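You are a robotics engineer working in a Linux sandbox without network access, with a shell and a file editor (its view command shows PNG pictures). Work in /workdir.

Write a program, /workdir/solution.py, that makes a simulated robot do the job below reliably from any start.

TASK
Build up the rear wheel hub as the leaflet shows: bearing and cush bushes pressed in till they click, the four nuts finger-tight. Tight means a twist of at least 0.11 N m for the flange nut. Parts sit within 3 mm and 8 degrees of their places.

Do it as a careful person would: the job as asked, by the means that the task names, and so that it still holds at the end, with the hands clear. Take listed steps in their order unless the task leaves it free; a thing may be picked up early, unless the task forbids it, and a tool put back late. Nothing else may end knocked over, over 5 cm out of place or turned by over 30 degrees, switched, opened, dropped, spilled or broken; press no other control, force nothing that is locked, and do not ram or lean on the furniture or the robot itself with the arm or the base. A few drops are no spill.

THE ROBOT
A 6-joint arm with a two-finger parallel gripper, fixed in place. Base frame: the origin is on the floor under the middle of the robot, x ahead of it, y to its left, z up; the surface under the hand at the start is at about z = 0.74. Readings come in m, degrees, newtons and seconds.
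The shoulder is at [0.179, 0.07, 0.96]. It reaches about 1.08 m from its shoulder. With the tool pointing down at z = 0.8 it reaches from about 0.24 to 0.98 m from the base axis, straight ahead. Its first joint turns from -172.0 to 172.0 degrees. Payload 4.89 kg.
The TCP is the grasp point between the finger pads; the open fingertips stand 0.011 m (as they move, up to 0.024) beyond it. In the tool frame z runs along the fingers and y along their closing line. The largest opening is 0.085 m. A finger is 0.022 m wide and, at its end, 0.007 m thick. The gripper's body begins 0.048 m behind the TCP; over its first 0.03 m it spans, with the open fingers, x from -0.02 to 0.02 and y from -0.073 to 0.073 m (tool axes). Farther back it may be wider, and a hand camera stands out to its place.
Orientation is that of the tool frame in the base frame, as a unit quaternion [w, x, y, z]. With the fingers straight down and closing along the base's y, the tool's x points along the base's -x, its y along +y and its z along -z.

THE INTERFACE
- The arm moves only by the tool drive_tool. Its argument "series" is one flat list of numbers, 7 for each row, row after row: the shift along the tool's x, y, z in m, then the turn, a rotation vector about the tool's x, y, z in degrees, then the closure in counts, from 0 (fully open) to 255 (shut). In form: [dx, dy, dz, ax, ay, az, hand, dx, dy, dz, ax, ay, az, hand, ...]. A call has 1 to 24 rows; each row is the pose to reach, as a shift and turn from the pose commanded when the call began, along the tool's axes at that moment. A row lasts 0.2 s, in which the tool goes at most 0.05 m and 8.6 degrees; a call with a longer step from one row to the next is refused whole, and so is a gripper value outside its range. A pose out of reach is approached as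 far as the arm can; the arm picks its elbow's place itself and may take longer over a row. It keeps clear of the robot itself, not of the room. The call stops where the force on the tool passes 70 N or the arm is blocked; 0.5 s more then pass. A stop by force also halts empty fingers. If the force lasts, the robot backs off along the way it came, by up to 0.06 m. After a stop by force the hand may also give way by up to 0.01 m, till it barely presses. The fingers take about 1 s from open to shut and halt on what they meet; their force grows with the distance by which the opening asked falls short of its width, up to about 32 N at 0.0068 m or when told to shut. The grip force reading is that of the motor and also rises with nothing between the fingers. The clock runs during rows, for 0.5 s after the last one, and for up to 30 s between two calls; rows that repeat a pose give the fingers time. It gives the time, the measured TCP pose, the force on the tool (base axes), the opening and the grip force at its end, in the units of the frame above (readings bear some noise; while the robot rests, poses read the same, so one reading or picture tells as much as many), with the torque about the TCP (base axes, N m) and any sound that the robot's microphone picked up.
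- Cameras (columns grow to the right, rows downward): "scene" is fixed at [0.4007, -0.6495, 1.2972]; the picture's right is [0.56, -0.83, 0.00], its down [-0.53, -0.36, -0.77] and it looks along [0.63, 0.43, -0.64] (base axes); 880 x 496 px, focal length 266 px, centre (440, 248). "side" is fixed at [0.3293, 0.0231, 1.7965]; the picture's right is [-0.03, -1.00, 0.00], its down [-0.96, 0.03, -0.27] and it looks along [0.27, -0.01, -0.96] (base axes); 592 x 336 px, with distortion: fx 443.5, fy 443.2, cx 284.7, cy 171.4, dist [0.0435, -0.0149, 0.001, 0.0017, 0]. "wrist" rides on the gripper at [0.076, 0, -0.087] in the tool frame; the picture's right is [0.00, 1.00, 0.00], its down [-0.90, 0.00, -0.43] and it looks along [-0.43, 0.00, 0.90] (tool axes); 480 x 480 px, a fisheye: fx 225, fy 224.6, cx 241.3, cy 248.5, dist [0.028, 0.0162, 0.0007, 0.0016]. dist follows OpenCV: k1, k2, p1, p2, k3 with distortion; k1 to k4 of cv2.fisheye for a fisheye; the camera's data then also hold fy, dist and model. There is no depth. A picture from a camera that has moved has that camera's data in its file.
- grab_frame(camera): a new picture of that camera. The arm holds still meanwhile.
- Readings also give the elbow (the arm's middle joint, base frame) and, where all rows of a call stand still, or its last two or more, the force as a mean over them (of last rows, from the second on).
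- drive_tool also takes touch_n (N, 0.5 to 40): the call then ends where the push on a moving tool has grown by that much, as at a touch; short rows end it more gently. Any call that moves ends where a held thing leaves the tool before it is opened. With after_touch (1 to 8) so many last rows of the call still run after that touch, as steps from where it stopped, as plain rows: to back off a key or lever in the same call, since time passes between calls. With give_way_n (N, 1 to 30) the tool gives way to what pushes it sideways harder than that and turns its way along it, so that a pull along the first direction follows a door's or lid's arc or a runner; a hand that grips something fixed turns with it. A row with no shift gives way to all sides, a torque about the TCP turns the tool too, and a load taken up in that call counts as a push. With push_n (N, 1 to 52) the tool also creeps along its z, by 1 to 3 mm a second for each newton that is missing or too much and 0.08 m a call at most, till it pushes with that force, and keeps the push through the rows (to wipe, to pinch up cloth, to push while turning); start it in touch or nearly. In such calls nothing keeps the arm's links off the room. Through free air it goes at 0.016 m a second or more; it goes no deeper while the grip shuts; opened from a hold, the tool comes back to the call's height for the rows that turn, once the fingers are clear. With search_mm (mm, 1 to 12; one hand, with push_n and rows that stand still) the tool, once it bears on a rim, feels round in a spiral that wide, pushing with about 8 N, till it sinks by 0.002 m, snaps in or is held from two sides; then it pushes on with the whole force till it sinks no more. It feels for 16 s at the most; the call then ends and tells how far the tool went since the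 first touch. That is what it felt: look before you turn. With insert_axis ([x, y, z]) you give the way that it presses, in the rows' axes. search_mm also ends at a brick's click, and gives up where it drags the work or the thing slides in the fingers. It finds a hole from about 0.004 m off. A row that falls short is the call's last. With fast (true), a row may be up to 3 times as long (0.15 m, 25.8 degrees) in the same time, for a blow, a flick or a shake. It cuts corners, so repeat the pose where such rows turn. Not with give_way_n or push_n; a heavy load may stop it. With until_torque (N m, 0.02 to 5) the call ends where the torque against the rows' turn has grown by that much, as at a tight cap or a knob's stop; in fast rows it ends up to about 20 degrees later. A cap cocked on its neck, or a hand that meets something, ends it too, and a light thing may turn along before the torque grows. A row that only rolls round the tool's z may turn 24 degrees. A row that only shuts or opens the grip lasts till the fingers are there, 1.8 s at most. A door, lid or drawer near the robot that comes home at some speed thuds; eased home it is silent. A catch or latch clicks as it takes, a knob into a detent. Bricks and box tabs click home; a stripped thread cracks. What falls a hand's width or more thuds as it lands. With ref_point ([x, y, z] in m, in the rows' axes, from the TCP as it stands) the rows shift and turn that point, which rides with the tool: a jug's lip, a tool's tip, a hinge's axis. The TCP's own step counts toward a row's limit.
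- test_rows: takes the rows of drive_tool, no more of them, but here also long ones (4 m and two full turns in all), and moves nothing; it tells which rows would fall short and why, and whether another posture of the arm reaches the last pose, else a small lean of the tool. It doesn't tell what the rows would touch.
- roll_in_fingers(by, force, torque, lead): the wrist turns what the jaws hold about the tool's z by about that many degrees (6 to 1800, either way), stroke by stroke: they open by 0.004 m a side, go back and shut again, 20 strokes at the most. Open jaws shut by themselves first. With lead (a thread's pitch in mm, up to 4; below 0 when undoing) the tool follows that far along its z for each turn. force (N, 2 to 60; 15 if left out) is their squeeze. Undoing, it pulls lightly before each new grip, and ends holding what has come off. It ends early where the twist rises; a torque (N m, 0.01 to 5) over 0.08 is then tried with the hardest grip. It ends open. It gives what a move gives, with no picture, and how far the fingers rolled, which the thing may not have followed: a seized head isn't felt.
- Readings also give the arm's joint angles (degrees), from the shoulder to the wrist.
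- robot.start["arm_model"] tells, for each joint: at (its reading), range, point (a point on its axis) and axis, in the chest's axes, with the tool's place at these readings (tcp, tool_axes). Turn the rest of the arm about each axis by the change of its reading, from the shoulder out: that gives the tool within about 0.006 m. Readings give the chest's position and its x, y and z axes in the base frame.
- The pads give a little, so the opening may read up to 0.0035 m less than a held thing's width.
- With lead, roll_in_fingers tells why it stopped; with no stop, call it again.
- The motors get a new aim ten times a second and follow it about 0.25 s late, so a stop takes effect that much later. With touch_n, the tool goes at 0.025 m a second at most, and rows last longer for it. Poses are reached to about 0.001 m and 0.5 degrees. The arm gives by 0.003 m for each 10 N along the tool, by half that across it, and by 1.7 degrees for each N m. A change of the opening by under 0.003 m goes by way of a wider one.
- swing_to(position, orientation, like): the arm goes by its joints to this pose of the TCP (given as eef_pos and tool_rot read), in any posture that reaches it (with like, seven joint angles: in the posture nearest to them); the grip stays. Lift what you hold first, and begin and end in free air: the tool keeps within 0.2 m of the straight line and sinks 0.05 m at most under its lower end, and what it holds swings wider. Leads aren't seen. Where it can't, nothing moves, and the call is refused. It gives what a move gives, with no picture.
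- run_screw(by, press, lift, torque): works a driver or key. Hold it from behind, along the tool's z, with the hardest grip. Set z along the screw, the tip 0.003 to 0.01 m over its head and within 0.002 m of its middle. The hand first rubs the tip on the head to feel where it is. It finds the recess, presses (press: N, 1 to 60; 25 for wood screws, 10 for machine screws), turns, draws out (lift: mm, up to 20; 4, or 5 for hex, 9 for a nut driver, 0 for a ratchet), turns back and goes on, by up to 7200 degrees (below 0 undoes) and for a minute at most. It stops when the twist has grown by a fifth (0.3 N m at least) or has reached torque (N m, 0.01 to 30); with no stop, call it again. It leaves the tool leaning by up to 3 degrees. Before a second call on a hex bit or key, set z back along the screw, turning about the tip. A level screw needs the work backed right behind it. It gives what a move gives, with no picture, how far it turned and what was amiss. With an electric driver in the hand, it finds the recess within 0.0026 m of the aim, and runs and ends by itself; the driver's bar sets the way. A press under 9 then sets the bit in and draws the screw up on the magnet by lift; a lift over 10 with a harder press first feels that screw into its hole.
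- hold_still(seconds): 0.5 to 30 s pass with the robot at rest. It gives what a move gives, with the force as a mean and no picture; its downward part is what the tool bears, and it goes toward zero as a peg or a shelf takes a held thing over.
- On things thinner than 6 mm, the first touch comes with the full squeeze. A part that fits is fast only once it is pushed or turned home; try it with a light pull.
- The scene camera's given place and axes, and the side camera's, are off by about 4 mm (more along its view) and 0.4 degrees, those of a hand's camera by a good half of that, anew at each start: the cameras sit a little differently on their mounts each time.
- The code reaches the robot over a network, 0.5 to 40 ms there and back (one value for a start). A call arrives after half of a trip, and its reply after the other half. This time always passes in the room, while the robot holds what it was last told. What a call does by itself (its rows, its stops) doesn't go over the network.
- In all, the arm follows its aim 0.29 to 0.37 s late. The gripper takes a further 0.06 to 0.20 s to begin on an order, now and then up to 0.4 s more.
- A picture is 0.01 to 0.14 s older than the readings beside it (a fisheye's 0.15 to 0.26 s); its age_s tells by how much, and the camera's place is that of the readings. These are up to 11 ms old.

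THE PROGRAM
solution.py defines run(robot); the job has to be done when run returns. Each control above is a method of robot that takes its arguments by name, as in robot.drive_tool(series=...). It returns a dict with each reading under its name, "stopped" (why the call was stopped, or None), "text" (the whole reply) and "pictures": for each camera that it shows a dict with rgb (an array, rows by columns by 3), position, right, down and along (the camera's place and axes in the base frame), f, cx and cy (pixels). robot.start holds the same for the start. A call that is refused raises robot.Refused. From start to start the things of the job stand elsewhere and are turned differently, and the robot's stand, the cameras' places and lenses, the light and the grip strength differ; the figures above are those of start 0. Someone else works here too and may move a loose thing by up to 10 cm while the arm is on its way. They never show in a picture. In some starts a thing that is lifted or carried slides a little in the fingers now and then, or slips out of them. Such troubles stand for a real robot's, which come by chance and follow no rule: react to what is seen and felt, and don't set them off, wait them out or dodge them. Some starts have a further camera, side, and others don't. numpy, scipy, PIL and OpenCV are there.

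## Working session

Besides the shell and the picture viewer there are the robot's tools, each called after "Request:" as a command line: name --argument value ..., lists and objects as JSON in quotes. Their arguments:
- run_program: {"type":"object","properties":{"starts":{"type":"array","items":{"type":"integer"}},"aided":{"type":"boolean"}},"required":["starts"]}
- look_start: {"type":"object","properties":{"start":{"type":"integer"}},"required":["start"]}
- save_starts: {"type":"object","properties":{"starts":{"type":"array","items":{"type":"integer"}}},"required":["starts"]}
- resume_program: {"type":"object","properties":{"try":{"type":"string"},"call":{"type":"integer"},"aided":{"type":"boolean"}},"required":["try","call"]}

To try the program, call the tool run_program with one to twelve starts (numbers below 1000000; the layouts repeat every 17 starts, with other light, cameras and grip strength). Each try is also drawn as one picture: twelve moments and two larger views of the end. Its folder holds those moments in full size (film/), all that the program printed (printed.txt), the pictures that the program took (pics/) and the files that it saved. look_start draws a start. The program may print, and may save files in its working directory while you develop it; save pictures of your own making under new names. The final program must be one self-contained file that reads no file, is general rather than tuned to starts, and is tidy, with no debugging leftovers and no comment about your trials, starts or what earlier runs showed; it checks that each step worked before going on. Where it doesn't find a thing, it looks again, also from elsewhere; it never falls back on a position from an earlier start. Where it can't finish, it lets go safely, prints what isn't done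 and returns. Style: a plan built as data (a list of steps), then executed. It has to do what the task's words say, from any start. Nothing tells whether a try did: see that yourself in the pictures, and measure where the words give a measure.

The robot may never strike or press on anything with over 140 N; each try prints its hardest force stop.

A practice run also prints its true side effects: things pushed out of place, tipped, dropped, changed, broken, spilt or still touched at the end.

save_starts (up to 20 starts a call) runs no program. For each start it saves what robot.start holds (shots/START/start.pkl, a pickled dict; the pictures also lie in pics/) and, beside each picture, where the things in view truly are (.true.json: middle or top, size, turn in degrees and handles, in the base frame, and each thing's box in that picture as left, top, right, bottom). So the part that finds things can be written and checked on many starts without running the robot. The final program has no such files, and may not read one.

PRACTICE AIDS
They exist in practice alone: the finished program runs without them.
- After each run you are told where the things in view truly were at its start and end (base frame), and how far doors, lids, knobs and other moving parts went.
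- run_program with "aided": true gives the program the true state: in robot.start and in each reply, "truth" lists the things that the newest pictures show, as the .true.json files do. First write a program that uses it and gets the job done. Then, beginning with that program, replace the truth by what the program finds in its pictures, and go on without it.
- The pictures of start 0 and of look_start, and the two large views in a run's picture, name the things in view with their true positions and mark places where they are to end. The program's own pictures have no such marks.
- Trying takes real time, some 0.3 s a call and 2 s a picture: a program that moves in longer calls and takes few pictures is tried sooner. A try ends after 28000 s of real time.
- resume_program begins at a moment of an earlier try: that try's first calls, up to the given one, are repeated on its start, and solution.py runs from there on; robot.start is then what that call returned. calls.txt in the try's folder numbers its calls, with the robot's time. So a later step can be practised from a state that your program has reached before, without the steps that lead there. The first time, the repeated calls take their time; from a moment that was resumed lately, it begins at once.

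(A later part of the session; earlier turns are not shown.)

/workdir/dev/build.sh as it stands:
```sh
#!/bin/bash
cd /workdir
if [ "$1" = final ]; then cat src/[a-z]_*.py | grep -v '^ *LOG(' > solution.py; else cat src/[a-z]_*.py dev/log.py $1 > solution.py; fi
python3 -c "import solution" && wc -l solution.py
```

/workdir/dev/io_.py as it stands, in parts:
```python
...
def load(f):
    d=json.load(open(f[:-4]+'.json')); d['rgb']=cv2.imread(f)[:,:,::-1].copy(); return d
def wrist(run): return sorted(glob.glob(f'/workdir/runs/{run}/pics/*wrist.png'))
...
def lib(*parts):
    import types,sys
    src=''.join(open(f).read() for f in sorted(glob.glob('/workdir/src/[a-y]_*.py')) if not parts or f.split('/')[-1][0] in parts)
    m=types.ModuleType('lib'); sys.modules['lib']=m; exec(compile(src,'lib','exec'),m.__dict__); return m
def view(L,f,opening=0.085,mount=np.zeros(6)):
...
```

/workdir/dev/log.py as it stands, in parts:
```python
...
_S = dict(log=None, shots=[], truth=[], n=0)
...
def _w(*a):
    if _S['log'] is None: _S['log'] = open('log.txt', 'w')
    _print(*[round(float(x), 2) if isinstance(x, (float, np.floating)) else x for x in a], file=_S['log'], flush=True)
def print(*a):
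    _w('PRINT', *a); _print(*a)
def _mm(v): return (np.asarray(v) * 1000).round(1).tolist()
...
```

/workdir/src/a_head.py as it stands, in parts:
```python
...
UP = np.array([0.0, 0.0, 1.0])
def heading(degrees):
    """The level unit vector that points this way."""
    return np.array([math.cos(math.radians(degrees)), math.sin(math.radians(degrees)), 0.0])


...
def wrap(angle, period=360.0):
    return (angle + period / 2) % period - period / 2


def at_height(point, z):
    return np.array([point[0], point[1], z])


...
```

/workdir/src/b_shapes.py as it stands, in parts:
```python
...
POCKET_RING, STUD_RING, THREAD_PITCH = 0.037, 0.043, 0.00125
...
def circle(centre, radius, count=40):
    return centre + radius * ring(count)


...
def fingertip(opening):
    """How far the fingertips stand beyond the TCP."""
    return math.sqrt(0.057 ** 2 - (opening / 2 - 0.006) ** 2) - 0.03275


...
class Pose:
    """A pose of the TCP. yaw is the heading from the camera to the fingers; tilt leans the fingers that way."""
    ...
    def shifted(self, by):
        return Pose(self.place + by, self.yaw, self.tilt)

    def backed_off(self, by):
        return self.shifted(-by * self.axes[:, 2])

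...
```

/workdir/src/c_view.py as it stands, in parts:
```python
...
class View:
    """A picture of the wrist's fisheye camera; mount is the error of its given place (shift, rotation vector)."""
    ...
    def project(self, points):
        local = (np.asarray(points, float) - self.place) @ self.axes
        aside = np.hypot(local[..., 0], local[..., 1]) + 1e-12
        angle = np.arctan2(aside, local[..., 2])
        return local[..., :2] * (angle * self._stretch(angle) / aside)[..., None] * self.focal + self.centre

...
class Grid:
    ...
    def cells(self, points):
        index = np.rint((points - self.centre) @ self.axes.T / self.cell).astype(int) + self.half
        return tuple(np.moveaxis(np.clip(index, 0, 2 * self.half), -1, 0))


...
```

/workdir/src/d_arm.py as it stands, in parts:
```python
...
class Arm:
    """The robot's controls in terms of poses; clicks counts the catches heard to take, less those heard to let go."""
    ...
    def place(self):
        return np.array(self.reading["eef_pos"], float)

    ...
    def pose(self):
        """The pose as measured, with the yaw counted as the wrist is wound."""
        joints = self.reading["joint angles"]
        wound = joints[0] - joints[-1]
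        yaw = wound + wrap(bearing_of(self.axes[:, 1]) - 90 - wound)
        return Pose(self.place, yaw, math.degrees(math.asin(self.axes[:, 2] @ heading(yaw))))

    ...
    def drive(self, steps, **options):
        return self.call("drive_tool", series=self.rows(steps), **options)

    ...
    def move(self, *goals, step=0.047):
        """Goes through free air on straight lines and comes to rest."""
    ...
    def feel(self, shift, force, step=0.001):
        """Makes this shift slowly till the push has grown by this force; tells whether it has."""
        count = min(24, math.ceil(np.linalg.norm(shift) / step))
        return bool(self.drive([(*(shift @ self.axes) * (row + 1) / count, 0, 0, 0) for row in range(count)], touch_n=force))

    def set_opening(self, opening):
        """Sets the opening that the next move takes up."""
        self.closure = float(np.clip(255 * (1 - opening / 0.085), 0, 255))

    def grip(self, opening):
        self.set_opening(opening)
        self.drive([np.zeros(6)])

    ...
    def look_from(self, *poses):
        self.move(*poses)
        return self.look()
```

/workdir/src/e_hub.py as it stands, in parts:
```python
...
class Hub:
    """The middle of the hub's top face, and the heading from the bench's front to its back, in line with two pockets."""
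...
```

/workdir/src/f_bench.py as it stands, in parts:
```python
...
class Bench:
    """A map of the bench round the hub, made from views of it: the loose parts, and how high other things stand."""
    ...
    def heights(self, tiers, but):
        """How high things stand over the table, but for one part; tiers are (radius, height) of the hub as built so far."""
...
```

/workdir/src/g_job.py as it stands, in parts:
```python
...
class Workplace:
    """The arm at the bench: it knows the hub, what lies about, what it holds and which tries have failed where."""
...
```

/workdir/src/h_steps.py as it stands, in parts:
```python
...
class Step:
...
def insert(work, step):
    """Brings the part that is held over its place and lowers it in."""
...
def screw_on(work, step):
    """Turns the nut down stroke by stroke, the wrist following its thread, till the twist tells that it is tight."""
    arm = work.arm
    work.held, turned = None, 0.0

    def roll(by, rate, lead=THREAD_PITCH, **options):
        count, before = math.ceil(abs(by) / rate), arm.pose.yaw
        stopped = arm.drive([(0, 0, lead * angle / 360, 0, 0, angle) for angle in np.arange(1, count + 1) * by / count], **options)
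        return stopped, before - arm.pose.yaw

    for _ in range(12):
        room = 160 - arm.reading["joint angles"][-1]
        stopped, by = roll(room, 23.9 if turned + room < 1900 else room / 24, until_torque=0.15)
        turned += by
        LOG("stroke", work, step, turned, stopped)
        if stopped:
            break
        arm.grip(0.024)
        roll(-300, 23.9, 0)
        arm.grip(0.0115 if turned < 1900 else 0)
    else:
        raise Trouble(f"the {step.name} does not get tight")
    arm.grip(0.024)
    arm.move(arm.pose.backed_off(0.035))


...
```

```bash
cd /workdir && cat > dev/shots.py <<'E'
import pickle, glob, cv2, numpy as np, math
def shots(pattern, tag=None):
    out=[]
    for f in sorted(glob.glob(f'/workdir/runs/{pattern}/shots.pkl')):
        with open(f,'rb') as h:
            while True:
                try: s=pickle.load(h)
                except EOFError: break
                s['run']=f.split('/')[-2]
                if tag is None or s['tag']==tag: out.append(s)
    return out
def sview(L,s): return L.View(s['pic'],L.Pose(s['place'],s['yaw'],s['tilt']),s['opening'],s['mount'])
def crop(v,p,half=50,zoom=3,text='',draw=()):
    c=v.project(p); M=np.array([[zoom,0,zoom*(half-c[0])],[0,zoom,zoom*(half-c[1])]],float)
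    im=cv2.warpAffine(v.image.clip(0,255).astype(np.uint8),M,(int(2*half*zoom),)*2,flags=cv2.INTER_CUBIC)
    for pts in draw:
        q=(v.project(pts)-c+half)*zoom
        cv2.polylines(im,[cv2.convexHull((q*8).astype(np.int32))],True,(255,0,255),1,cv2.LINE_AA,3)
    cv2.putText(im,text,(3,12),0,0.4,(255,255,0),1)
    return im
def sheet(ims,cols,f='/workdir/v/a.png'):
    ims=list(ims)
    while len(ims)%cols: ims.append(ims[0]*0)
    cv2.imwrite(f,np.vstack([np.hstack(ims[i:i+cols]) for i in range(0,len(ims),cols)])[:,:,::-1])
E
cat > dev/t8.py <<'E'
from io_ import *; from shots import *
L=lib()
S=shots('022_start*','inhand')
ims=[]
for run in ('022_start54','022_start55','022_start64'):
    seen=set()
    for s in S:
        if s['run']==run and s['kind'] not in seen:
            seen.add(s['kind']); v=sview(L,s); big=s['kind'].startswith('sprocket')
            ims.append(crop(v,s['foot']+[0,0,0.012],125 if big else 50,0.8 if big else 2,run[-2:]+s['kind']))
sheet(ims,7)
E
cd dev && python3 t8.py
```

```text
(no output)
```

View /workdir/v/a.png

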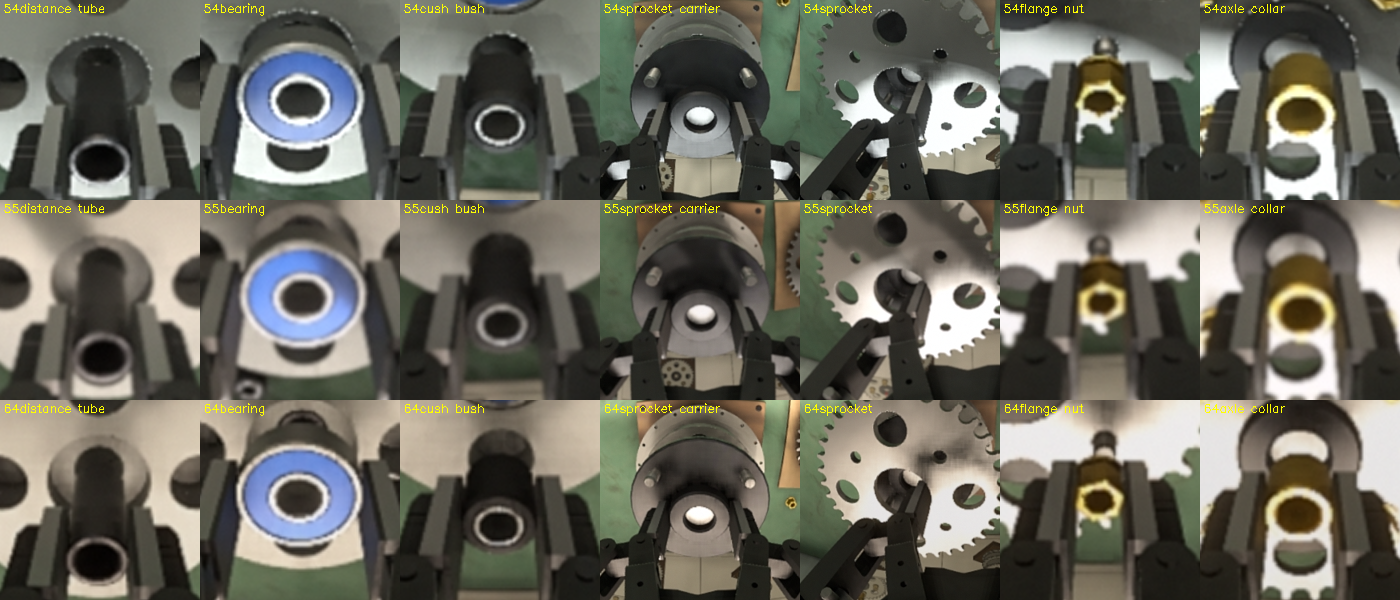

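```bash
cd /workdir && grep -E 'survey|top sprocket|lowered flange nut 1' runs/022_start53/log.txt | cut -c1-120; sed -n '168,176p' runs/022_start53/calls.txt | cut -c1-160; wc -l runs/022_start53/calls.txt; python3 - <<'E'
import pickle
s=pickle.load(open('shots/0/start.pkl','rb')); print(s.keys()); print(s['arm_model'])
E
ls dev
```

```text
   62 #43 survey hub [ 0.8102 -0.0206  0.8281] -0.08 ['rier', 'cket', 'bush', 'bush', 'llar', 'tube', 'ring', 'bush', ' 
  272 #163 top sprocket carrier excess 0.4 clicks 5
  300 #180 top sprocket excess -0.2 clicks 5
  319 #191 lowered flange nut 1 reached 23.6 off [0.3, 0.4] F [-1.7, 0.0, 0.3]
168 280.1 s drive_tool
169 282.2 s drive_tool
170 283.3 s drive_tool
171 286.6 s drive_tool
172 286.6 s grab_frame
173 287.4 s swing_to
174 289.4 s drive_tool
175 291.1 s drive_tool
176 292.1 s drive_tool
369 runs/022_start53/calls.txt
dict_keys(['stopped', 'text', 'clock', 'eef_pos', 'tool_rot', 'contact_force', 'torque', 'opening', 'grasp_force', 'joint angles', 'elbow', 'chest position', 'chest axes', 'pictures', 'arm_model'])
{'at': [-59.35, -15.0, 0.0, 120.93, 105.93, 90.0, -59.35], 'range': [[-170.0, 170.0], [-95.0, 112.0], [0.0, 0.0], [2.0, 164.0], [-66.0, 273.0], [-170.0, 170.0], [-175.0, 175.0]], 'point': [[0.06, 0.0, 0.0], [0.1787, 0.0704, 0.0], [0.1787, 0.0704, 0.0], [0.0099, 0.0982, 0.4105], [0.2021, -0.2261, 0.3029], [0.3114, -0.1613, 0.3029], [0.3624, -0.2474, 0.2029]], 'axis': [[0.0, 0.0, 1.0], [0.8603, 0.5098, 0.0], [0.0, 0.0, 0.0], [0.8603, 0.5098, 0.0], [-0.8603, -0.5098, 0.0], [-0.5098, 0.8603, 0.0], [0.0, 0.0, -1.0]], 'slides': [False, False, False, False, False, False, False], 'tcp': [0.3624, -0.2474, 0.0609], 'tool_axes': [[-1.0, 0.0001, 0.0], [0.0001, 1.0, 0.0], [0.0, 0.0, -1.0]]}
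base.py
base2.py
build.sh
collect.py
fix0.npy
fix0b.npy
io_.py
log.py
m1.py
m2.py
sheet.py
shots.py
t1.py
t2.py
t3.py
t4.py
t5.py
t6.py
t7.py
t8.py
vis0.py
```

```bash
cd /workdir && cat > dev/x1.py <<'E'

def run(robot):
    robot.start.setdefault('arm_model', {'point': [[0.06, 0, 0]]})
    arm = Arm(robot)
    hub = Hub(np.array([0.8102, -0.0206, 0.8281]), -0.08)
    arm.closure = 255
    def say(*a): _w(*a, 'F', arm.reading['contact_force'], 'T', arm.reading['torque'], 'clicks', arm.clicks, _mm(arm.place - hub.top))
    def reseat():
        for way in range(0, 360, 90):
            if arm.clicks >= 0: return
            p = hub.top + 0.033 * heading(way) + (0.016 + fingertip(0)) * UP
            yaw = 90 if way % 180 == 0 else 0
            arm.set_opening(0)
            arm.move(Pose(at_height(arm.place, p[2] + 0.03), arm.pose.yaw), Pose(p + 0.03 * UP, yaw), Pose(p + 0.004 * UP, yaw))
            for f in (2, 4, 8, 14, 22):
                arm.feel(-0.015 * UP, f, 0.0007); say('reseat', way, f)
                if arm.clicks >= 0: break
                arm.move(Pose(p + 0.002 * UP, yaw))
    def steps(name, start, way, n, d):
        arm.move(Pose(at_height(arm.place, start.place[2] + 0.03), arm.pose.yaw), start.shifted(0.03 * UP), start)
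        arm.feel(way * 0.012, 1.2, 0.0005); say(name, 'touch')
        for i in range(n):
            arm.drive([(*(way * d @ arm.axes), 0, 0, 0)] * 3); say(name, i)
            if arm.clicks < 0: break
        arm.move(start); say(name, 'back')
        reseat()
    tip = fingertip(0)
    steps('edge', Pose(hub.top + 0.062 * heading(45) + (0.016 + tip + 0.004) * UP, 45 - 90), -UP, 8, 0.0006)
    steps('side', Pose(hub.top + 0.062 * heading(45) + (0.020 + tip) * UP, 45), -heading(45), 8, 0.0005)
    steps('tangent', Pose(hub.top + 0.043 * heading(45) + 0.019 * heading(135) + (0.020 + tip) * UP, -45), -heading(135), 8, 0.0005)
    arm.move(arm.pose.shifted(0.03 * UP))
    arm.set_opening(0.025)
    g = Pose(hub.top + 0.043 * heading(45) + (0.019 + tip) * UP, 0)
    arm.move(g.shifted(0.03 * UP), g)
    arm.grip(0); say('grip')
    for i in range(8):
        arm.drive([(0, 0, -0.0006, 0, 0, 0)] * 3); say('pull', i)
        if arm.clicks < 0: break
    arm.grip(0.025); say('open')
    reseat()
E
dev/build.sh dev/x1.py
```

```text
1133 solution.py
```

Request:
resume_program --try "022_start53" --call 180

```text
start 53: the program ran to its end; ended at 365 s after 45 calls; force stops 0; side effects: none; picture: runs/023_start53/film.png
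truly, at the start (base frame, m): distance tube middle [0.774, -0.214, 0.762], turned -150.0 degrees; sprocket carrier middle [0.885, -0.234, 0.761], turned -69.0 degrees; bright drive sprocket middle [0.708, 0.207, 0.757], turned -62.0 degrees; axle collar middle [0.749, -0.154, 0.75], turned 135.0 degrees; wheel bearing middle [0.94, -0.112, 0.746], turned 96.0 degrees; cush bush middle [0.644, -0.233, 0.752], turned -23.0 degrees; cush bush middle [0.951, -0.043, 0.752], turned -23.0 degrees; cush bush middle [0.658, 0.028, 0.752], turned 4.0 degrees; cush bush middle [0.808, -0.388, 0.752], turned 90.0 degrees; flange nut middle [0.908, 0.079, 0.746], turned -124.0 degrees; flange nut middle [0.868, 0.257, 0.746], turned 140.0 degrees; flange nut middle [0.904, 0.131, 0.746], turned 63.0 degrees; flange nut middle [0.865, 0.203, 0.746], turned 39.0 degrees; indicator bulb middle [0.635, 0.525, 0.762], turned -90.0 degrees; sprocket board middle [0.708, 0.207, 0.747], turned -62.0 degrees; stop lamp bulb middle [0.635, 0.58, 0.765], turned -90.0 degrees
truly, at the end (base frame, m): distance tube middle [0.81, -0.02, 0.793], turned -150.0 degrees; sprocket carrier middle [0.81, -0.021, 0.833], turned -90.0 degrees; bright drive sprocket middle [0.81, -0.021, 0.841], turned -90.0 degrees; axle collar middle [0.749, -0.154, 0.75], turned 135.0 degrees; wheel bearing middle [0.81, -0.02, 0.822], turned 97.0 degrees; cush bush middle [0.773, -0.02, 0.818], turned -28.0 degrees; cush bush middle [0.847, -0.02, 0.818], turned -31.0 degrees; cush bush middle [0.81, 0.017, 0.818], turned 1.0 degrees; cush bush middle [0.81, -0.057, 0.818], turned 90.0 degrees; flange nut middle [0.908, 0.079, 0.746], turned -124.0 degrees; flange nut middle [0.868, 0.257, 0.746], turned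 140.0 degrees; flange nut middle [0.904, 0.131, 0.746], turned 63.0 degrees; flange nut middle [0.865, 0.203, 0.746], turned 39.0 degrees; hub leaflet middle [1.091, -0.02, 0.873], turned -90.0 degrees; sprocket board middle [0.708, 0.207, 0.747], turned -62.0 degrees
```

```bash
cd /workdir && grep -v 'stop:' runs/023_start53/log.txt | cut -c1-130
```

```text
edge touch F [-0.5, -0.3, 0.7] T [-0.03, 0.03, 0.01] clicks 0 [44.7, 45.0, 40.0]
edge 0 F [0.3, 0.6, 0.0] T [0.03, -0.01, 0.0] clicks 0 [44.7, 45.0, 40.0]
edge 1 F [-0.1, -0.1, 2.6] T [-0.02, 0.0, -0.02] clicks 0 [44.8, 44.5, 40.0]
edge 2 F [0.6, 0.5, 2.1] T [0.01, -0.03, 0.02] clicks 0 [44.8, 44.5, 40.0]
edge 3 F [-1.0, 0.9, 5.0] T [0.01, -0.04, -0.01] clicks 0 [44.8, 44.5, 40.0]
edge 4 F [-1.2, 0.3, 4.4] T [-0.05, -0.02, -0.01] clicks 0 [44.8, 44.5, 40.0]
edge 5 F [-0.4, 0.0, 6.5] T [-0.04, -0.01, 0.0] clicks 0 [44.8, 44.5, 39.9]
edge 6 F [-0.5, 0.6, 7.5] T [-0.04, 0.02, 0.0] clicks 0 [44.9, 44.5, 39.9]
edge 7 F [-0.8, -0.6, 7.8] T [-0.06, -0.03, -0.03] clicks 0 [44.7, 44.2, 39.7]
edge back F [0.1, 0.6, 0.1] T [0.02, 0.02, 0.0] clicks 0 [43.7, 44.3, 39.7]
side touch F [0.1, 0.0, -0.1] T [0.03, -0.01, 0.02] clicks 0 [41.1, 40.5, 44.2]
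side 0 F [0.6, 0.8, 0.0] T [0.0, 0.03, 0.03] clicks 0 [41.1, 40.5, 44.1]
side 1 F [2.8, 0.6, -0.9] T [0.02, -0.02, 0.03] clicks 0 [40.8, 40.8, 44.2]
side 2 F [3.6, 1.2, 0.2] T [0.03, -0.09, 0.02] clicks 0 [40.7, 40.7, 44.2]
side 3 F [3.9, 3.0, 1.2] T [0.03, -0.04, 0.0] clicks 0 [40.7, 40.7, 44.2]
side 4 F [3.7, 4.3, -0.7] T [0.09, -0.09, -0.01] clicks 0 [40.0, 40.8, 44.3]
side 5 F [4.2, 4.2, -0.1] T [0.04, -0.05, 0.02] clicks 0 [40.0, 40.8, 44.3]
side 6 F [6.8, 4.4, -0.5] T [0.11, -0.2, 0.01] clicks 0 [39.9, 40.7, 44.3]
      heard snap at 328.2
side 7 F [7.7, 6.2, -0.2] T [0.14, -0.13, 0.0] clicks 1 [39.9, 40.6, 44.3]
      heard pop at 329.2
side back F [-1.3, 1.0, -1.1] T [-0.02, 0.01, 0.03] clicks 0 [41.8, 40.6, 43.4]
tangent touch F [-0.4, 1.1, -0.2] T [0.0, -0.01, 0.05] clicks 0 [20.3, 41.4, 43.0]
tangent 0 F [-0.1, 0.6, 0.1] T [-0.01, 0.01, 0.02] clicks 0 [20.5, 41.6, 44.0]
tangent 1 F [-2.5, 2.4, 1.2] T [0.04, 0.06, -0.02] clicks 0 [20.6, 41.5, 44.0]
tangent 2 F [-2.8, 1.6, 1.2] T [0.01, 0.02, -0.01] clicks 0 [20.6, 41.5, 44.0]
tangent 3 F [-1.6, 1.9, 1.4] T [0.04, 0.04, 0.02] clicks 0 [20.7, 41.5, 44.0]
tangent 4 F [-5.2, 3.2, 1.1] T [0.03, 0.14, -0.01] clicks 0 [21.0, 41.3, 44.1]
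tangent 5 F [-5.9, 4.0, 1.5] T [0.08, 0.1, -0.04] clicks 0 [21.2, 41.3, 44.1]
tangent 6 F [-5.4, 4.2, 1.6] T [0.05, 0.1, -0.06] clicks 0 [21.2, 41.3, 44.1]
tangent 7 F [-5.1, 4.8, 1.8] T [0.06, 0.09, -0.03] clicks 0 [21.3, 41.4, 44.1]
tangent back F [-0.5, 0.2, -0.1] T [-0.05, -0.01, -0.01] clicks 0 [18.9, 41.2, 43.9]
grip F [-0.4, 4.4, 0.0] T [0.06, -0.01, 0.02] clicks 0 [31.1, 29.8, 43.9]
pull 0 F [-0.2, 3.4, -0.6] T [0.08, 0.0, 0.07] clicks 0 [31.1, 29.8, 43.9]
pull 1 F [0.2, 3.3, -0.5] T [0.03, -0.03, 0.02] clicks 0 [31.0, 29.8, 43.9]
pull 2 F [0.2, 0.2, -2.0] T [0.04, 0.02, 0.04] clicks 0 [31.0, 29.8, 44.0]
pull 3 F [-0.3, -0.7, -2.5] T [0.09, 0.0, 0.0] clicks 0 [31.0, 29.8, 44.2]
pull 4 F [1.8, 0.8, -0.9] T [0.07, -0.06, 0.05] clicks 0 [30.4, 30.2, 44.8]
pull 5 F [-0.2, 2.4, -1.3] T [0.06, -0.01, 0.0] clicks 0 [30.5, 29.8, 45.2]
pull 6 F [0.1, -0.2, -2.4] T [0.08, 0.01, 0.01] clicks 0 [30.5, 29.6, 45.4]
pull 7 F [-1.0, 0.2, -6.1] T [0.08, 0.01, 0.02] clicks 0 [30.3, 29.5, 46.5]
open F [-0.8, 0.3, 0.2] T [0.05, 0.02, 0.0] clicks 0 [30.7, 29.8, 44.9]
```

```bash
cd /workdir && cat > dev/x1.py <<'E'

def run(robot):
    robot.start.setdefault('arm_model', {'point': [[0.06, 0, 0]]})
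    arm = Arm(robot)
    hub = Hub(np.array([0.8102, -0.0206, 0.8281]), -0.08)
    arm.closure = 255
    def say(*a): _w(*a, 'F', arm.reading['contact_force'], 'clicks', arm.clicks, _mm(arm.place - hub.top))
    def reseat(f):
        for way in range(0, 360, 90):
            p = hub.top + 0.033 * heading(way) + (0.016 + fingertip(0)) * UP
            yaw = 90 if way % 180 == 0 else 0
            arm.set_opening(0)
            arm.move(Pose(at_height(arm.place, p[2] + 0.03), arm.pose.yaw), Pose(p + 0.03 * UP, yaw), Pose(p + 0.004 * UP, yaw))
            arm.feel(-0.02 * UP, f, 0.001); say('reseat', way, f)
    def steps(name, start, way, n, d):
        arm.move(Pose(at_height(arm.place, start.place[2] + 0.03), arm.pose.yaw), start.shifted(0.03 * UP), start)
        arm.feel(way * 0.012, 1.2, 0.0005)
        for i in list(range(n)) + list(range(-n, 0)):
            arm.drive([(*(way * d * (1 if i >= 0 else -1) @ arm.axes), 0, 0, 0)] * 3)
            if arm.reading.get('heard') or i == n - 1: say(name, i)
            if arm.reading.get('heard') and not _S.get('t'): _S['t'] = 1; _w(arm.reading['text'])
        arm.move(start); say(name, 'back')
    tip = fingertip(0)
    reseat(30)
    for way in (45, 45, 135, -45):
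        steps('side%d' % way, Pose(hub.top + 0.062 * heading(way) + (0.020 + tip) * UP, way), -heading(way), 10, 0.0007)
    reseat(30)
    arm.set_opening(0.085)
    arm.look_from(Pose(hub.top + 0.1 * UP, 0))
    for t in _S['truth']:
        if 'bush' in t['name'] or 'carrier' in t['name']: _w(t)
E
dev/build.sh dev/x1.py
```

```text
1124 solution.py
```

Request:
resume_program --try "022_start53" --call 180 --aided true

```text
start 53: the program ran to its end; ended at 491 s after 111 calls; force stops 0; side effects: none; picture: runs/024_start53/film.png
truly, at the start (base frame, m): distance tube middle [0.774, -0.214, 0.762], turned -150.0 degrees; sprocket carrier middle [0.885, -0.234, 0.761], turned -69.0 degrees; bright drive sprocket middle [0.708, 0.207, 0.757], turned -62.0 degrees; axle collar middle [0.749, -0.154, 0.75], turned 135.0 degrees; wheel bearing middle [0.94, -0.112, 0.746], turned 96.0 degrees; cush bush middle [0.644, -0.233, 0.752], turned -23.0 degrees; cush bush middle [0.951, -0.043, 0.752], turned -23.0 degrees; cush bush middle [0.658, 0.028, 0.752], turned 4.0 degrees; cush bush middle [0.808, -0.388, 0.752], turned 90.0 degrees; flange nut middle [0.908, 0.079, 0.746], turned -124.0 degrees; flange nut middle [0.868, 0.257, 0.746], turned 140.0 degrees; flange nut middle [0.904, 0.131, 0.746], turned 63.0 degrees; flange nut middle [0.865, 0.203, 0.746], turned 39.0 degrees; indicator bulb middle [0.635, 0.525, 0.762], turned -90.0 degrees; sprocket board middle [0.708, 0.207, 0.747], turned -62.0 degrees; stop lamp bulb middle [0.635, 0.58, 0.765], turned -90.0 degrees
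truly, at the end (base frame, m): sprocket carrier middle [0.81, -0.02, 0.833], turned -90.0 degrees; bright drive sprocket middle [0.811, -0.02, 0.841], turned -90.0 degrees; axle collar middle [0.749, -0.154, 0.75], turned 135.0 degrees; flange nut middle [0.868, 0.257, 0.746], turned 140.0 degrees; flange nut middle [0.904, 0.131, 0.746], turned 63.0 degrees; flange nut middle [0.865, 0.203, 0.746], turned 39.0 degrees; hub leaflet middle [1.091, -0.02, 0.873], turned -90.0 degrees; sprocket board middle [0.708, 0.207, 0.747], turned -62.0 degrees
```

```bash
cd /workdir && grep -v 'stop:' runs/024_start53/log.txt | cut -c1-330
```

```text
      heard pop, pop, snap at 303.8
reseat 0 30 F [-6.5, 3.8, 27.7] clicks -1 [33.8, 1.0, 39.8]
      heard pop, snap, pop at 307.5
      heard snap at 311.5
reseat 90 30 F [0.6, -0.5, 2.7] clicks -1 [0.1, 32.9, 39.7]
reseat 180 30 F [-1.0, 0.2, 2.5] clicks -1 [-32.7, 0.2, 39.9]
      heard snap at 327.7
reseat 270 30 F [0.7, -0.1, 3.1] clicks 0 [0.6, -33.2, 39.6]
side45 9 F [12.7, 9.8, 0.1] clicks 0 [39.3, 40.4, 44.2]
      heard pop at 346.1
side45 -10 F [10.3, 9.1, 0.0] clicks -1 [39.5, 40.4, 43.8]
clock: 346.1
eef_pos: [0.8497, 0.0198, 0.8719]
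tool_rot: [0.006, -0.383, 0.924, 0.002]
contact_force: [10.3, 9.1, 0.0]
mean force: [10.15, 9.83, 0.54]
torque: [0.19, -0.23, -0.03]
opening: 0.0
grasp_force: 24.0
joint angles: [-8.5, 46.7, 0.0, 64.0, 111.2, 89.5, -53.5]
elbow: [0.3689, -0.0396, 1.2515]
joints allow a turn about the tool's z of: [220.0, -120.0]
chest position: [0.0001, 0.0001, 0.9601]
chest axes: [[1.0, 0.0, -0.0002], [0.0, 1.0, -0.0002], [0.0002, 0.0002, 1.0]]
heard: pop
side45 back F [0.5, 1.0, -0.3] clicks -1 [43.4, 43.8, 44.5]
side45 9 F [14.2, 10.1, 0.4] clicks -1 [40.1, 40.0, 43.8]
side45 back F [0.3, 0.7, 0.9] clicks -1 [43.9, 44.3, 44.1]
      heard snap at 397.3
side135 1 F [-3.3, 2.6, 0.4] clicks 0 [-41.1, 40.9, 43.7]
side135 9 F [-13.6, 8.9, 2.1] clicks 0 [-39.9, 40.7, 44.2]
      heard pop at 412.1
side135 -7 F [-5.4, 7.4, 1.6] clicks -1 [-40.3, 40.8, 43.9]
side135 back F [0.1, -0.8, 0.0] clicks -1 [-44.1, 44.9, 43.6]
      heard snap at 430.1
      heard snap at 437.5
side-45 5 F [6.0, -5.3, -0.3] clicks 1 [40.3, -39.6, 43.8]
      heard pop, pop at 440.0
side-45 7 F [10.5, -7.2, 0.3] clicks -1 [39.8, -39.5, 44.7]
side-45 9 F [10.1, -9.1, -0.2] clicks -1 [39.8, -39.5, 44.6]
side-45 back F [-0.5, 0.5, 0.8] clicks -1 [44.2, -44.3, 43.8]
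      heard snap at 465.6
reseat 0 30 F [-0.9, 0.8, 2.7] clicks 0 [32.4, 0.4, 39.9]
reseat 90 30 F [-0.1, 0.0, 2.1] clicks 0 [0.2, 32.7, 39.7]
      heard snap at 481.8
reseat 180 30 F [-0.7, -0.7, 2.7] clicks 1 [-32.5, 0.9, 39.9]
reseat 270 30 F [1.9, -1.4, 2.9] clicks 1 [0.0, -34.3, 39.7]
{'name': 'sprocket carrier', 'centre': [0.81, -0.02, 0.833], 'size': [0.108, 0.108, 0.042], 'yaw': -90.0, 'tilt': 0, 'foot_top_z': [0.812, 0.854]}
```

```bash
cd /workdir && grep -E 'bush 4|carrier' runs/022_start53/log.txt | cut -c1-120; cat > dev/x1.py <<'E'

def run(robot):
    robot.start.setdefault('arm_model', {'point': [[0.06, 0, 0]]})
    arm = Arm(robot)
    hub = Hub(np.array([0.8102, -0.0206, 0.8281]), -0.08)
    tip = fingertip(0)
    def say(*a): _w(*a, 'F', arm.reading.get('mean force', arm.reading['contact_force']), 'clicks', arm.clicks, _mm(arm.place - hub.top - tip * UP))
    arm.grip(0.032); arm.move(arm.pose.backed_off(0.035)); arm.grip(0)
    p = hub.top + 0.037 * heading(270) + tip * UP
    arm.move(Pose(p + 0.016 * UP, 0))
    arm.feel(-0.02 * UP, 1, 0.0005); say('touch')
    for i in range(14):
        arm.drive([(0, 0, 0.0005, 0, 0, 0)] * 3); say('press', i)
    arm.move(Pose(p + 0.016 * UP, 0))
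    r = robot.grab_frame(camera='wrist'); _w(list(r.keys()))
    # finger in the sleeve is not possible; push the protruding top sideways
    arm.move(Pose(p + 0.016 * UP + 0.025 * heading(0), 0), Pose(p + 0.0006 * UP + 0.025 * heading(0), 0))
    arm.feel(-0.01 * heading(0), 1.5, 0.0005); say('side touch')
    for i in range(10):
        arm.drive([(*(-0.0008 * heading(0) @ arm.axes), 0, 0, 0)] * 3); say('side', i)
    arm.move(Pose(p + 0.0006 * UP + 0.025 * heading(0), 0), Pose(p + 0.016 * UP + 0.025 * heading(0), 0)); say('back')
E
dev/build.sh dev/x1.py
```

```text
  230 #139 lowered cush bush 4 reached -1.5 off [-0.4, -0.1] F [0.4, -0.4, -1.0]
  241 #145 top cush bush 4 excess -0.1 clicks 5
  244 #147 inspect sprocket carrier -> sprocket carrier 0.63 yaw/tilt 0 0 at [ 0.8845 -0.2339] turn 20.91 | true sprocke
  253 #152 took sprocket carrier opening 0.04 foot [0.2, -0.0, 49.6] off [0.1, 0.5, -0.3] yaw/tilt 20.91 0
  262 #157 lowered sprocket carrier reached -16.1 off [-0.3, 0.6] F [-0.1, 0.1, -2.8]
  272 #163 top sprocket carrier excess 0.4 clicks 5
1114 solution.py
```

Request:
resume_program --try "022_start53" --call 139

```text
start 53: the program ran to its end; ended at 270 s after 34 calls; force stops 0; side effects: none; picture: runs/025_start53/film.png
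truly, at the start (base frame, m): distance tube middle [0.774, -0.214, 0.762], turned -150.0 degrees; sprocket carrier middle [0.885, -0.234, 0.761], turned -69.0 degrees; bright drive sprocket middle [0.708, 0.207, 0.757], turned -62.0 degrees; axle collar middle [0.749, -0.154, 0.75], turned 135.0 degrees; wheel bearing middle [0.94, -0.112, 0.746], turned 96.0 degrees; cush bush middle [0.644, -0.233, 0.752], turned -23.0 degrees; cush bush middle [0.951, -0.043, 0.752], turned -23.0 degrees; cush bush middle [0.658, 0.028, 0.752], turned 4.0 degrees; cush bush middle [0.808, -0.388, 0.752], turned 90.0 degrees; flange nut middle [0.908, 0.079, 0.746], turned -124.0 degrees; flange nut middle [0.868, 0.257, 0.746], turned 140.0 degrees; flange nut middle [0.904, 0.131, 0.746], turned 63.0 degrees; flange nut middle [0.865, 0.203, 0.746], turned 39.0 degrees; indicator bulb middle [0.635, 0.525, 0.762], turned -90.0 degrees; sprocket board middle [0.708, 0.207, 0.747], turned -62.0 degrees; stop lamp bulb middle [0.635, 0.58, 0.765], turned -90.0 degrees
truly, at the end (base frame, m): distance tube middle [0.81, -0.02, 0.793], turned -150.0 degrees; sprocket carrier middle [0.885, -0.234, 0.761], turned -69.0 degrees; bright drive sprocket middle [0.708, 0.207, 0.757], turned -62.0 degrees; axle collar middle [0.749, -0.154, 0.75], turned 135.0 degrees; wheel bearing middle [0.81, -0.02, 0.822], turned 97.0 degrees; cush bush middle [0.773, -0.02, 0.818], turned -28.0 degrees; cush bush middle [0.847, -0.02, 0.818], turned -31.0 degrees; cush bush middle [0.81, 0.017, 0.818], turned 1.0 degrees; cush bush middle [0.81, -0.057, 0.819], turned 86.0 degrees; flange nut middle [0.908, 0.079, 0.746], turned -124.0 degrees; flange nut middle [0.868, 0.257, 0.746], turned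 140.0 degrees; flange nut middle [0.904, 0.131, 0.746], turned 63.0 degrees; flange nut middle [0.865, 0.203, 0.746], turned 39.0 degrees; hub leaflet middle [1.091, -0.02, 0.873], turned -90.0 degrees; sprocket board middle [0.708, 0.207, 0.747], turned -62.0 degrees; blue-ringed bright gear middle [0.8, -0.465, 0.748], turned -90.0 degrees
```

```bash
cd /workdir && grep -v 'stop:' runs/025_start53/log.txt | cut -c1-330
```

```text
touch F [0.1, -0.3, 0.1] clicks 0 [0.3, -37.2, 3.0]
press 0 F [0.02, -1.08, 1.79] clicks 0 [0.2, -36.6, 2.8]
press 1 F [-0.12, -0.93, 2.56] clicks 0 [0.1, -36.6, 2.7]
      heard snap at 239.0
press 2 F [-0.53, -0.08, 3.53] clicks 1 [0.1, -36.6, 2.1]
press 3 F [-3.65, -0.46, 5.38] clicks 1 [0.2, -36.5, 2.1]
press 4 F [-2.91, -0.55, 5.51] clicks 1 [0.3, -36.5, 2.1]
press 5 F [-1.58, 1.09, 7.03] clicks 1 [0.3, -36.7, 2.1]
press 6 F [-1.61, 1.34, 6.71] clicks 1 [0.3, -36.7, 2.1]
press 7 F [-1.07, 1.32, 7.01] clicks 1 [0.3, -36.7, 2.1]
press 8 F [-1.36, 0.08, 8.86] clicks 1 [0.4, -36.6, 2.1]
press 9 F [-1.08, -0.44, 8.72] clicks 1 [0.5, -36.6, 2.1]
press 10 F [-1.66, -0.33, 10.45] clicks 1 [0.6, -36.6, 2.1]
press 11 F [-1.36, -0.03, 10.55] clicks 1 [0.6, -36.6, 2.1]
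press 12 F [-2.71, 0.01, 12.55] clicks 1 [0.6, -36.6, 2.1]
press 13 F [-3.18, 1.83, 12.79] clicks 1 [0.8, -36.8, 2.0]
['stopped', 'text', 'taken', 'pictures']
side touch F [-1.3, -0.8, 0.9] clicks 1 [25.8, -35.7, -0.3]
side 0 F [0.05, 1.24, 2.49] clicks 1 [25.8, -36.5, -0.0]
side 1 F [1.94, 0.35, 2.53] clicks 1 [25.3, -36.3, -0.2]
side 2 F [1.17, 1.09, 2.67] clicks 1 [23.9, -37.3, -0.1]
side 3 F [1.39, 0.44, 2.46] clicks 1 [22.6, -37.4, -0.1]
side 4 F [0.82, -0.48, 0.79] clicks 1 [21.6, -36.5, -0.1]
      heard pop at 263.5
side 5 F [1.03, 0.31, 0.67] clicks 0 [20.8, -36.4, -0.0]
side 6 F [2.7, 1.69, 1.78] clicks 0 [20.8, -36.6, -0.0]
side 7 F [3.37, 0.56, 1.69] clicks 0 [20.7, -36.6, -0.0]
side 8 F [7.99, 2.64, 1.4] clicks 0 [20.3, -36.7, -0.0]
side 9 F [9.07, 1.12, 1.0] clicks 0 [20.2, -36.4, -0.3]
back F [-0.4, 0.9, -0.2] clicks 0 [22.6, -38.4, 15.1]
```

```bash
cd /workdir && cat > dev/res.py <<'E'
"""res.py TRY FIRST_STEP [LAST] -> dev/x_res.py: a run() that goes on from that step of the plan."""
import sys; sys.path.insert(0,'/workdir/dev')
from shots import shots
s=shots(sys.argv[1])[0]; i=int(sys.argv[2]); j=int(sys.argv[3]) if len(sys.argv)>3 else 99
open('/workdir/dev/x_res.py','w').write(f'''
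_init = Workplace.__init__
def _resumed(self, robot):
    robot.start.setdefault('arm_model', {{'point': [[0.06, 0, 0]]}})
    _init(self, robot)
    self.arm.mount = np.array({s['mount'].tolist()})
    self.arm.clicks = min({i} - 1, 5)
    self.tiers += [step.tier for step in _PLAN[:{i}] if step.tier]
Workplace.__init__ = _resumed
find_hub = lambda *a: None
measure_hub = lambda *a: Hub(np.array({s['top'].tolist()}), {s['turn']})
_PLAN = PLAN
PLAN = PLAN[{i}:{j}]
''')
E
python3 dev/res.py 022_start53 8 12
python3 - <<'E'
p='/workdir/src/h_steps.py'; s=open(p).read()
s=s.replace('''    def roll(by, rate, lead=THREAD_PITCH, **options):
        count, before = math.ceil(abs(by) / rate), arm.pose.yaw
        stopped = arm.drive([(0, 0, lead * angle / 360, 0, 0, angle) for angle in np.arange(1, count + 1) * by / count], **options)
''','''    def roll(by, rate, lead=THREAD_PITCH, push=0.0012, **options):
        count, before = math.ceil(abs(by) / rate), arm.pose.yaw
        stopped = arm.drive([(0, 0, push + lead * angle / 360, 0, 0, angle) for angle in np.arange(1, count + 1) * by / count], **options)
''').replace("roll(-300, 23.9, 0)","roll(-300, 23.9, 0, -0.0012)")
open(p,'w').write(s)
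E
dev/build.sh dev/x_res.py
```

```text
1106 solution.py
```

Request:
resume_program --try "022_start53" --call 180

```text
start 53: the program ran to its end; ended at 699 s after 184 calls; force stops 0; side effects: none; picture: runs/026_start53/film.png
truly, at the start (base frame, m): distance tube middle [0.774, -0.214, 0.762], turned -150.0 degrees; sprocket carrier middle [0.885, -0.234, 0.761], turned -69.0 degrees; bright drive sprocket middle [0.708, 0.207, 0.757], turned -62.0 degrees; axle collar middle [0.749, -0.154, 0.75], turned 135.0 degrees; wheel bearing middle [0.94, -0.112, 0.746], turned 96.0 degrees; cush bush middle [0.644, -0.233, 0.752], turned -23.0 degrees; cush bush middle [0.951, -0.043, 0.752], turned -23.0 degrees; cush bush middle [0.658, 0.028, 0.752], turned 4.0 degrees; cush bush middle [0.808, -0.388, 0.752], turned 90.0 degrees; flange nut middle [0.908, 0.079, 0.746], turned -124.0 degrees; flange nut middle [0.868, 0.257, 0.746], turned 140.0 degrees; flange nut middle [0.904, 0.131, 0.746], turned 63.0 degrees; flange nut middle [0.865, 0.203, 0.746], turned 39.0 degrees; indicator bulb middle [0.635, 0.525, 0.762], turned -90.0 degrees; sprocket board middle [0.708, 0.207, 0.747], turned -62.0 degrees; stop lamp bulb middle [0.635, 0.58, 0.765], turned -90.0 degrees
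truly, at the end (base frame, m): sprocket carrier middle [0.81, -0.02, 0.833], turned -91.0 degrees; bright drive sprocket middle [0.81, -0.021, 0.841], turned -91.0 degrees; axle collar middle [0.749, -0.154, 0.75], turned 135.0 degrees; flange nut middle [0.841, 0.01, 0.85], turned -42.0 degrees; flange nut middle [0.84, -0.051, 0.85], turned -161.0 degrees; flange nut middle [0.779, -0.05, 0.85], turned 18.0 degrees; flange nut middle [0.78, 0.01, 0.85], turned 90.0 degrees; sprocket board middle [0.708, 0.207, 0.747], turned -62.0 degrees; hub leaflet middle [1.091, -0.02, 0.873], turned -90.0 degrees
```

```bash
cd /workdir && grep -v -E 'stop:|inspect|took|inhand' runs/026_start53/log.txt | cut -c1-130
```

```text
  296 #0 begin
  312 #12 survey hub [ 0.8102 -0.0206  0.8281] -0.08 ['llar', 'ring', ' nut', ' nut', ' nut', ' nut', ' nut']
      heard snap at 345.1
  345 #23 lowered flange nut 1 reached 23.7 off [0.5, 0.5] F [0.2, -1.2, 0.9]
  347 #24 stroke 170 [-0.3, 0.1, 52.0] lean [-4.2, 1.6] F [-2.7, -0.5, 3.3] T [0.02, 0.05, 0.03] op 0.01 
  357 #28 stroke 470 [0.5, 0.3, 50.5] lean [2.0, 0.2] F [2.8, 0.2, -0.4] T [0.02, -0.05, 0.03] op 0.01 
  365 #32 stroke 770 [0.4, 0.0, 49.9] lean [1.8, 2.2] F [0.3, 0.7, 2.6] T [0.0, 0.0, 0.01] op 0.01 
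  375 #36 stroke 1070 [0.3, 0.1, 48.9] lean [6.0, 0.6] F [3.1, 0.2, 4.0] T [0.0, -0.1, 0.04] op 0.01 
  384 #40 stroke 1370 [0.3, 0.2, 47.7] lean [-0.2, 2.0] F [0.6, 0.3, 1.4] T [0.01, 0.02, 0.01] op 0.01 
  394 #44 stroke 1670 [0.1, 0.1, 46.6] lean [-2.4, 3.8] F [0.0, -0.3, 0.4] T [-0.01, 0.03, 0.06] op 0.01 
  406 #48 stroke 1971 [0.2, 0.2, 45.9] lean [0.0, 0.0] F [0.2, 0.8, 4.5] T [0.06, -0.03, -0.02] op 0.01 
  417 #52 stroke 2172 [0.2, 0.2, 45.2] lean [-2.8, -0.5] F [0.0, -0.1, 0.0] T [-0.03, 0.0, -0.12] op 0.01 STOP
      heard pop at 441.4
  441 #67 lowered flange nut 2 reached 23.8 off [-0.2, -0.1] F [-0.4, 0.7, 0.2]
  444 #68 stroke 175 [0.2, -0.0, 52.2] lean [2.2, -3.9] F [0.6, -0.6, 2.8] T [-0.01, 0.0, -0.01] op 0.01 
  453 #72 stroke 475 [-0.3, -0.1, 50.9] lean [-2.0, -0.1] F [0.0, 0.3, 3.0] T [0.01, -0.04, 0.02] op 0.01 
  461 #76 stroke 776 [0.1, -0.1, 50.1] lean [-2.1, 1.9] F [0.3, -0.8, 2.9] T [0.0, 0.0, 0.01] op 0.01 
  471 #80 stroke 1076 [-0.5, -0.1, 48.6] lean [2.0, 0.1] F [0.3, 0.2, 3.2] T [-0.01, 0.0, 0.06] op 0.01 
      heard snap at 481.0
  481 #84 stroke 1376 [-0.5, -0.1, 47.9] lean [-2.2, 3.9] F [-0.3, 0.1, 3.0] T [0.02, 0.0, 0.01] op 0.01 
  490 #88 stroke 1676 [-0.2, -0.0, 47.8] lean [-0.2, 4.0] F [-0.3, 0.0, 4.0] T [-0.03, 0.02, 0.03] op 0.01 
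  502 #92 stroke 1977 [-0.1, -0.0, 45.8] lean [-0.1, 2.0] F [-0.1, 0.3, 2.9] T [-0.02, 0.01, 0.03] op 0.01 
  511 #96 stroke 2172 [-0.1, -0.3, 46.0] lean [3.3, -2.3] F [-0.1, -0.3, 0.3] T [-0.03, -0.01, -0.18] op 0.01 STOP
  531 #109 lowered flange nut 3 reached 23.5 off [0.1, 0.1] F [0.0, 0.5, -0.2]
  533 #110 stroke 170 [-0.4, 0.2, 53.3] lean [-4.2, 1.6] F [-3.3, -0.6, 1.7] T [-0.03, 0.14, 0.03] op 0.01 
  542 #114 stroke 470 [-0.5, 0.2, 52.6] lean [0.0, 0.0] F [0.1, 3.9, 1.9] T [0.08, 0.02, 0.03] op 0.01 
  551 #118 stroke 770 [-0.4, 0.4, 51.4] lean [3.8, 2.4] F [0.6, 0.3, 0.7] T [-0.03, 0.0, 0.01] op 0.01 
  561 #122 stroke 1071 [-0.6, 0.1, 51.5] lean [1.7, 4.2] F [-0.9, 2.4, 2.8] T [0.05, 0.01, 0.0] op 0.01 
  570 #126 stroke 1371 [-0.5, 0.1, 50.2] lean [-4.2, 1.7] F [0.4, 0.7, 3.8] T [-0.02, -0.03, 0.0] op 0.01 
  579 #130 stroke 1671 [-0.0, 0.3, 48.4] lean [-4.2, 1.6] F [-4.0, 0.0, 1.4] T [-0.02, 0.09, 0.0] op 0.01 
  591 #134 stroke 1971 [-0.6, 0.4, 47.5] lean [2.3, -3.8] F [0.3, 1.5, 2.8] T [-0.01, -0.01, 0.02] op 0.01 
      heard pop, pop at 601.4
  601 #138 stroke 2160 [-0.4, 0.8, 47.1] lean [-2.7, -0.8] F [-1.0, -2.8, 0.0] T [0.01, -0.02, -0.18] op 0.01 STOP
      heard snap, pop at 621.0
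  621 #151 lowered flange nut 4 reached 23.4 off [-0.0, -0.1] F [-0.3, -1.7, -2.0]
      heard snap, pop at 623.2
  623 #152 stroke 174 [-0.1, -0.2, 51.9] lean [5.9, 2.3] F [2.0, -0.2, -1.1] T [0.01, -0.03, 0.02] op 0.01 
      heard snap at 628.5
  632 #156 stroke 474 [-0.8, 0.1, 51.7] lean [-3.9, -2.2] F [-2.8, -2.8, 2.9] T [-0.03, 0.03, 0.02] op 0.01 
  641 #160 stroke 774 [-0.3, -0.2, 50.4] lean [-0.2, 4.0] F [-0.1, -1.0, 2.8] T [-0.01, -0.01, 0.03] op 0.01 
  650 #164 stroke 1075 [-0.1, -0.1, 49.7] lean [-2.2, 3.9] F [0.6, -0.1, 2.6] T [-0.01, -0.01, 0.02] op 0.01 
  660 #168 stroke 1375 [-0.7, -0.3, 48.5] lean [-1.8, -4.1] F [-0.4, -2.2, 2.0] T [-0.05, 0.01, 0.02] op 0.01 
  670 #172 stroke 1675 [-1.2, -0.2, 47.9] lean [-1.8, -4.1] F [0.0, -0.4, 3.1] T [0.01, 0.02, 0.02] op 0.01 
  682 #176 stroke 1975 [-0.6, -0.0, 47.0] lean [0.2, -4.0] F [-0.5, -0.5, 2.6] T [0.0, 0.01, 0.04] op 0.01 
      heard pop, snap, pop at 693.1
  693 #180 stroke 2172 [-0.5, -0.2, 45.7] lean [1.6, -1.2] F [0.2, -0.2, 0.4] T [0.0, 0.01, -0.16] op 0.01 STOP
  699 #183 end clicks 4 []
```

```bash
cd /workdir && ls runs/022_start62/pics | head -60 | tr '\n' ' '; cat >> dev/io_.py <<'E'
def first_survey(L,run):
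    from shots import shots
    s=shots(run)[0]
    calls=[l.split() for l in open(f'/workdir/runs/{run}/calls.txt')]
    fs=wrist(run)
    vs=[view(L,f,0.085,s['mount']) for f in fs]
    hub=L.Hub(s['top'],s['turn'])
    hi=[i for i,v in enumerate(vs) if abs(v.pose.place[2]-hub.table-0.28)<0.004 and abs(L.wrap(v.pose.yaw-hub.turn))<2]
    return hub,[vs[i] for i in hi[:6]],s['mount']
E
cat > dev/t9.py <<'E'
from io_ import *; from shots import *
L=lib()
ims=[]
for run in ('022_start61','022_start62'):
    hub,vs,m=first_survey(L,run)
    b=L.Bench(hub,vs)
    h=b.heights([(0.069, 0.08), (0.056, 0.09)],None)
    im=cv2.applyColorMap((np.sqrt(np.clip(h/0.28,0,1))*255).astype(np.uint8),cv2.COLORMAP_VIRIDIS)[:,:,::-1].copy()
    for p in b.parts:
        i,j=b.grid.cells(p.foot); cv2.circle(im,(int(j),int(i)),8,(255,0,0),1)
    r=np.hypot(*np.moveaxis(b.points-[0.06,0,0],-1,0)[:2])
    im[np.abs(r-0.93)<0.001]=255
    ims.append(im[::-1,::-1][100:])
    ims.append(cv2.resize(vs[5 if run[-1]=='2' else 1].image.astype(np.uint8),(561,561))[100:])
sheet(ims,2)
E
cd dev && python3 t9.py
```

```text
000_scene.json 000_scene.png 000_side.json 000_side.png 000_wrist.json 000_wrist.png 003_wrist.json 003_wrist.png 006_wrist.json 006_wrist.png 008_wrist.json 008_wrist.png 010_wrist.json 010_wrist.png 014_wrist.json 014_wrist.png 019_wrist.json 019_wrist.png 021_wrist.json 021_wrist.png 024_wrist.json 024_wrist.png 026_wrist.json 026_wrist.png 029_wrist.json 029_wrist.png 031_wrist.json 031_wrist.png 034_wrist.json 034_wrist.png 036_wrist.json 036_wrist.png 038_wrist.json 038_wrist.png 041_wrist.json 041_wrist.png 043_wrist.json 043_wrist.png 046_wrist.json 046_wrist.png 048_wrist.json 048_wrist.png 051_wrist.json 051_wrist.png 053_wrist.json 053_wrist.png 057_wrist.json 057_wrist.png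 058_wrist.json 058_wrist.png 062_wrist.json 062_wrist.png 064_wrist.json 064_wrist.png 067_wrist.json 067_wrist.png 069_wrist.json 069_wrist.png 072_wrist.json 072_wrist.png 
```

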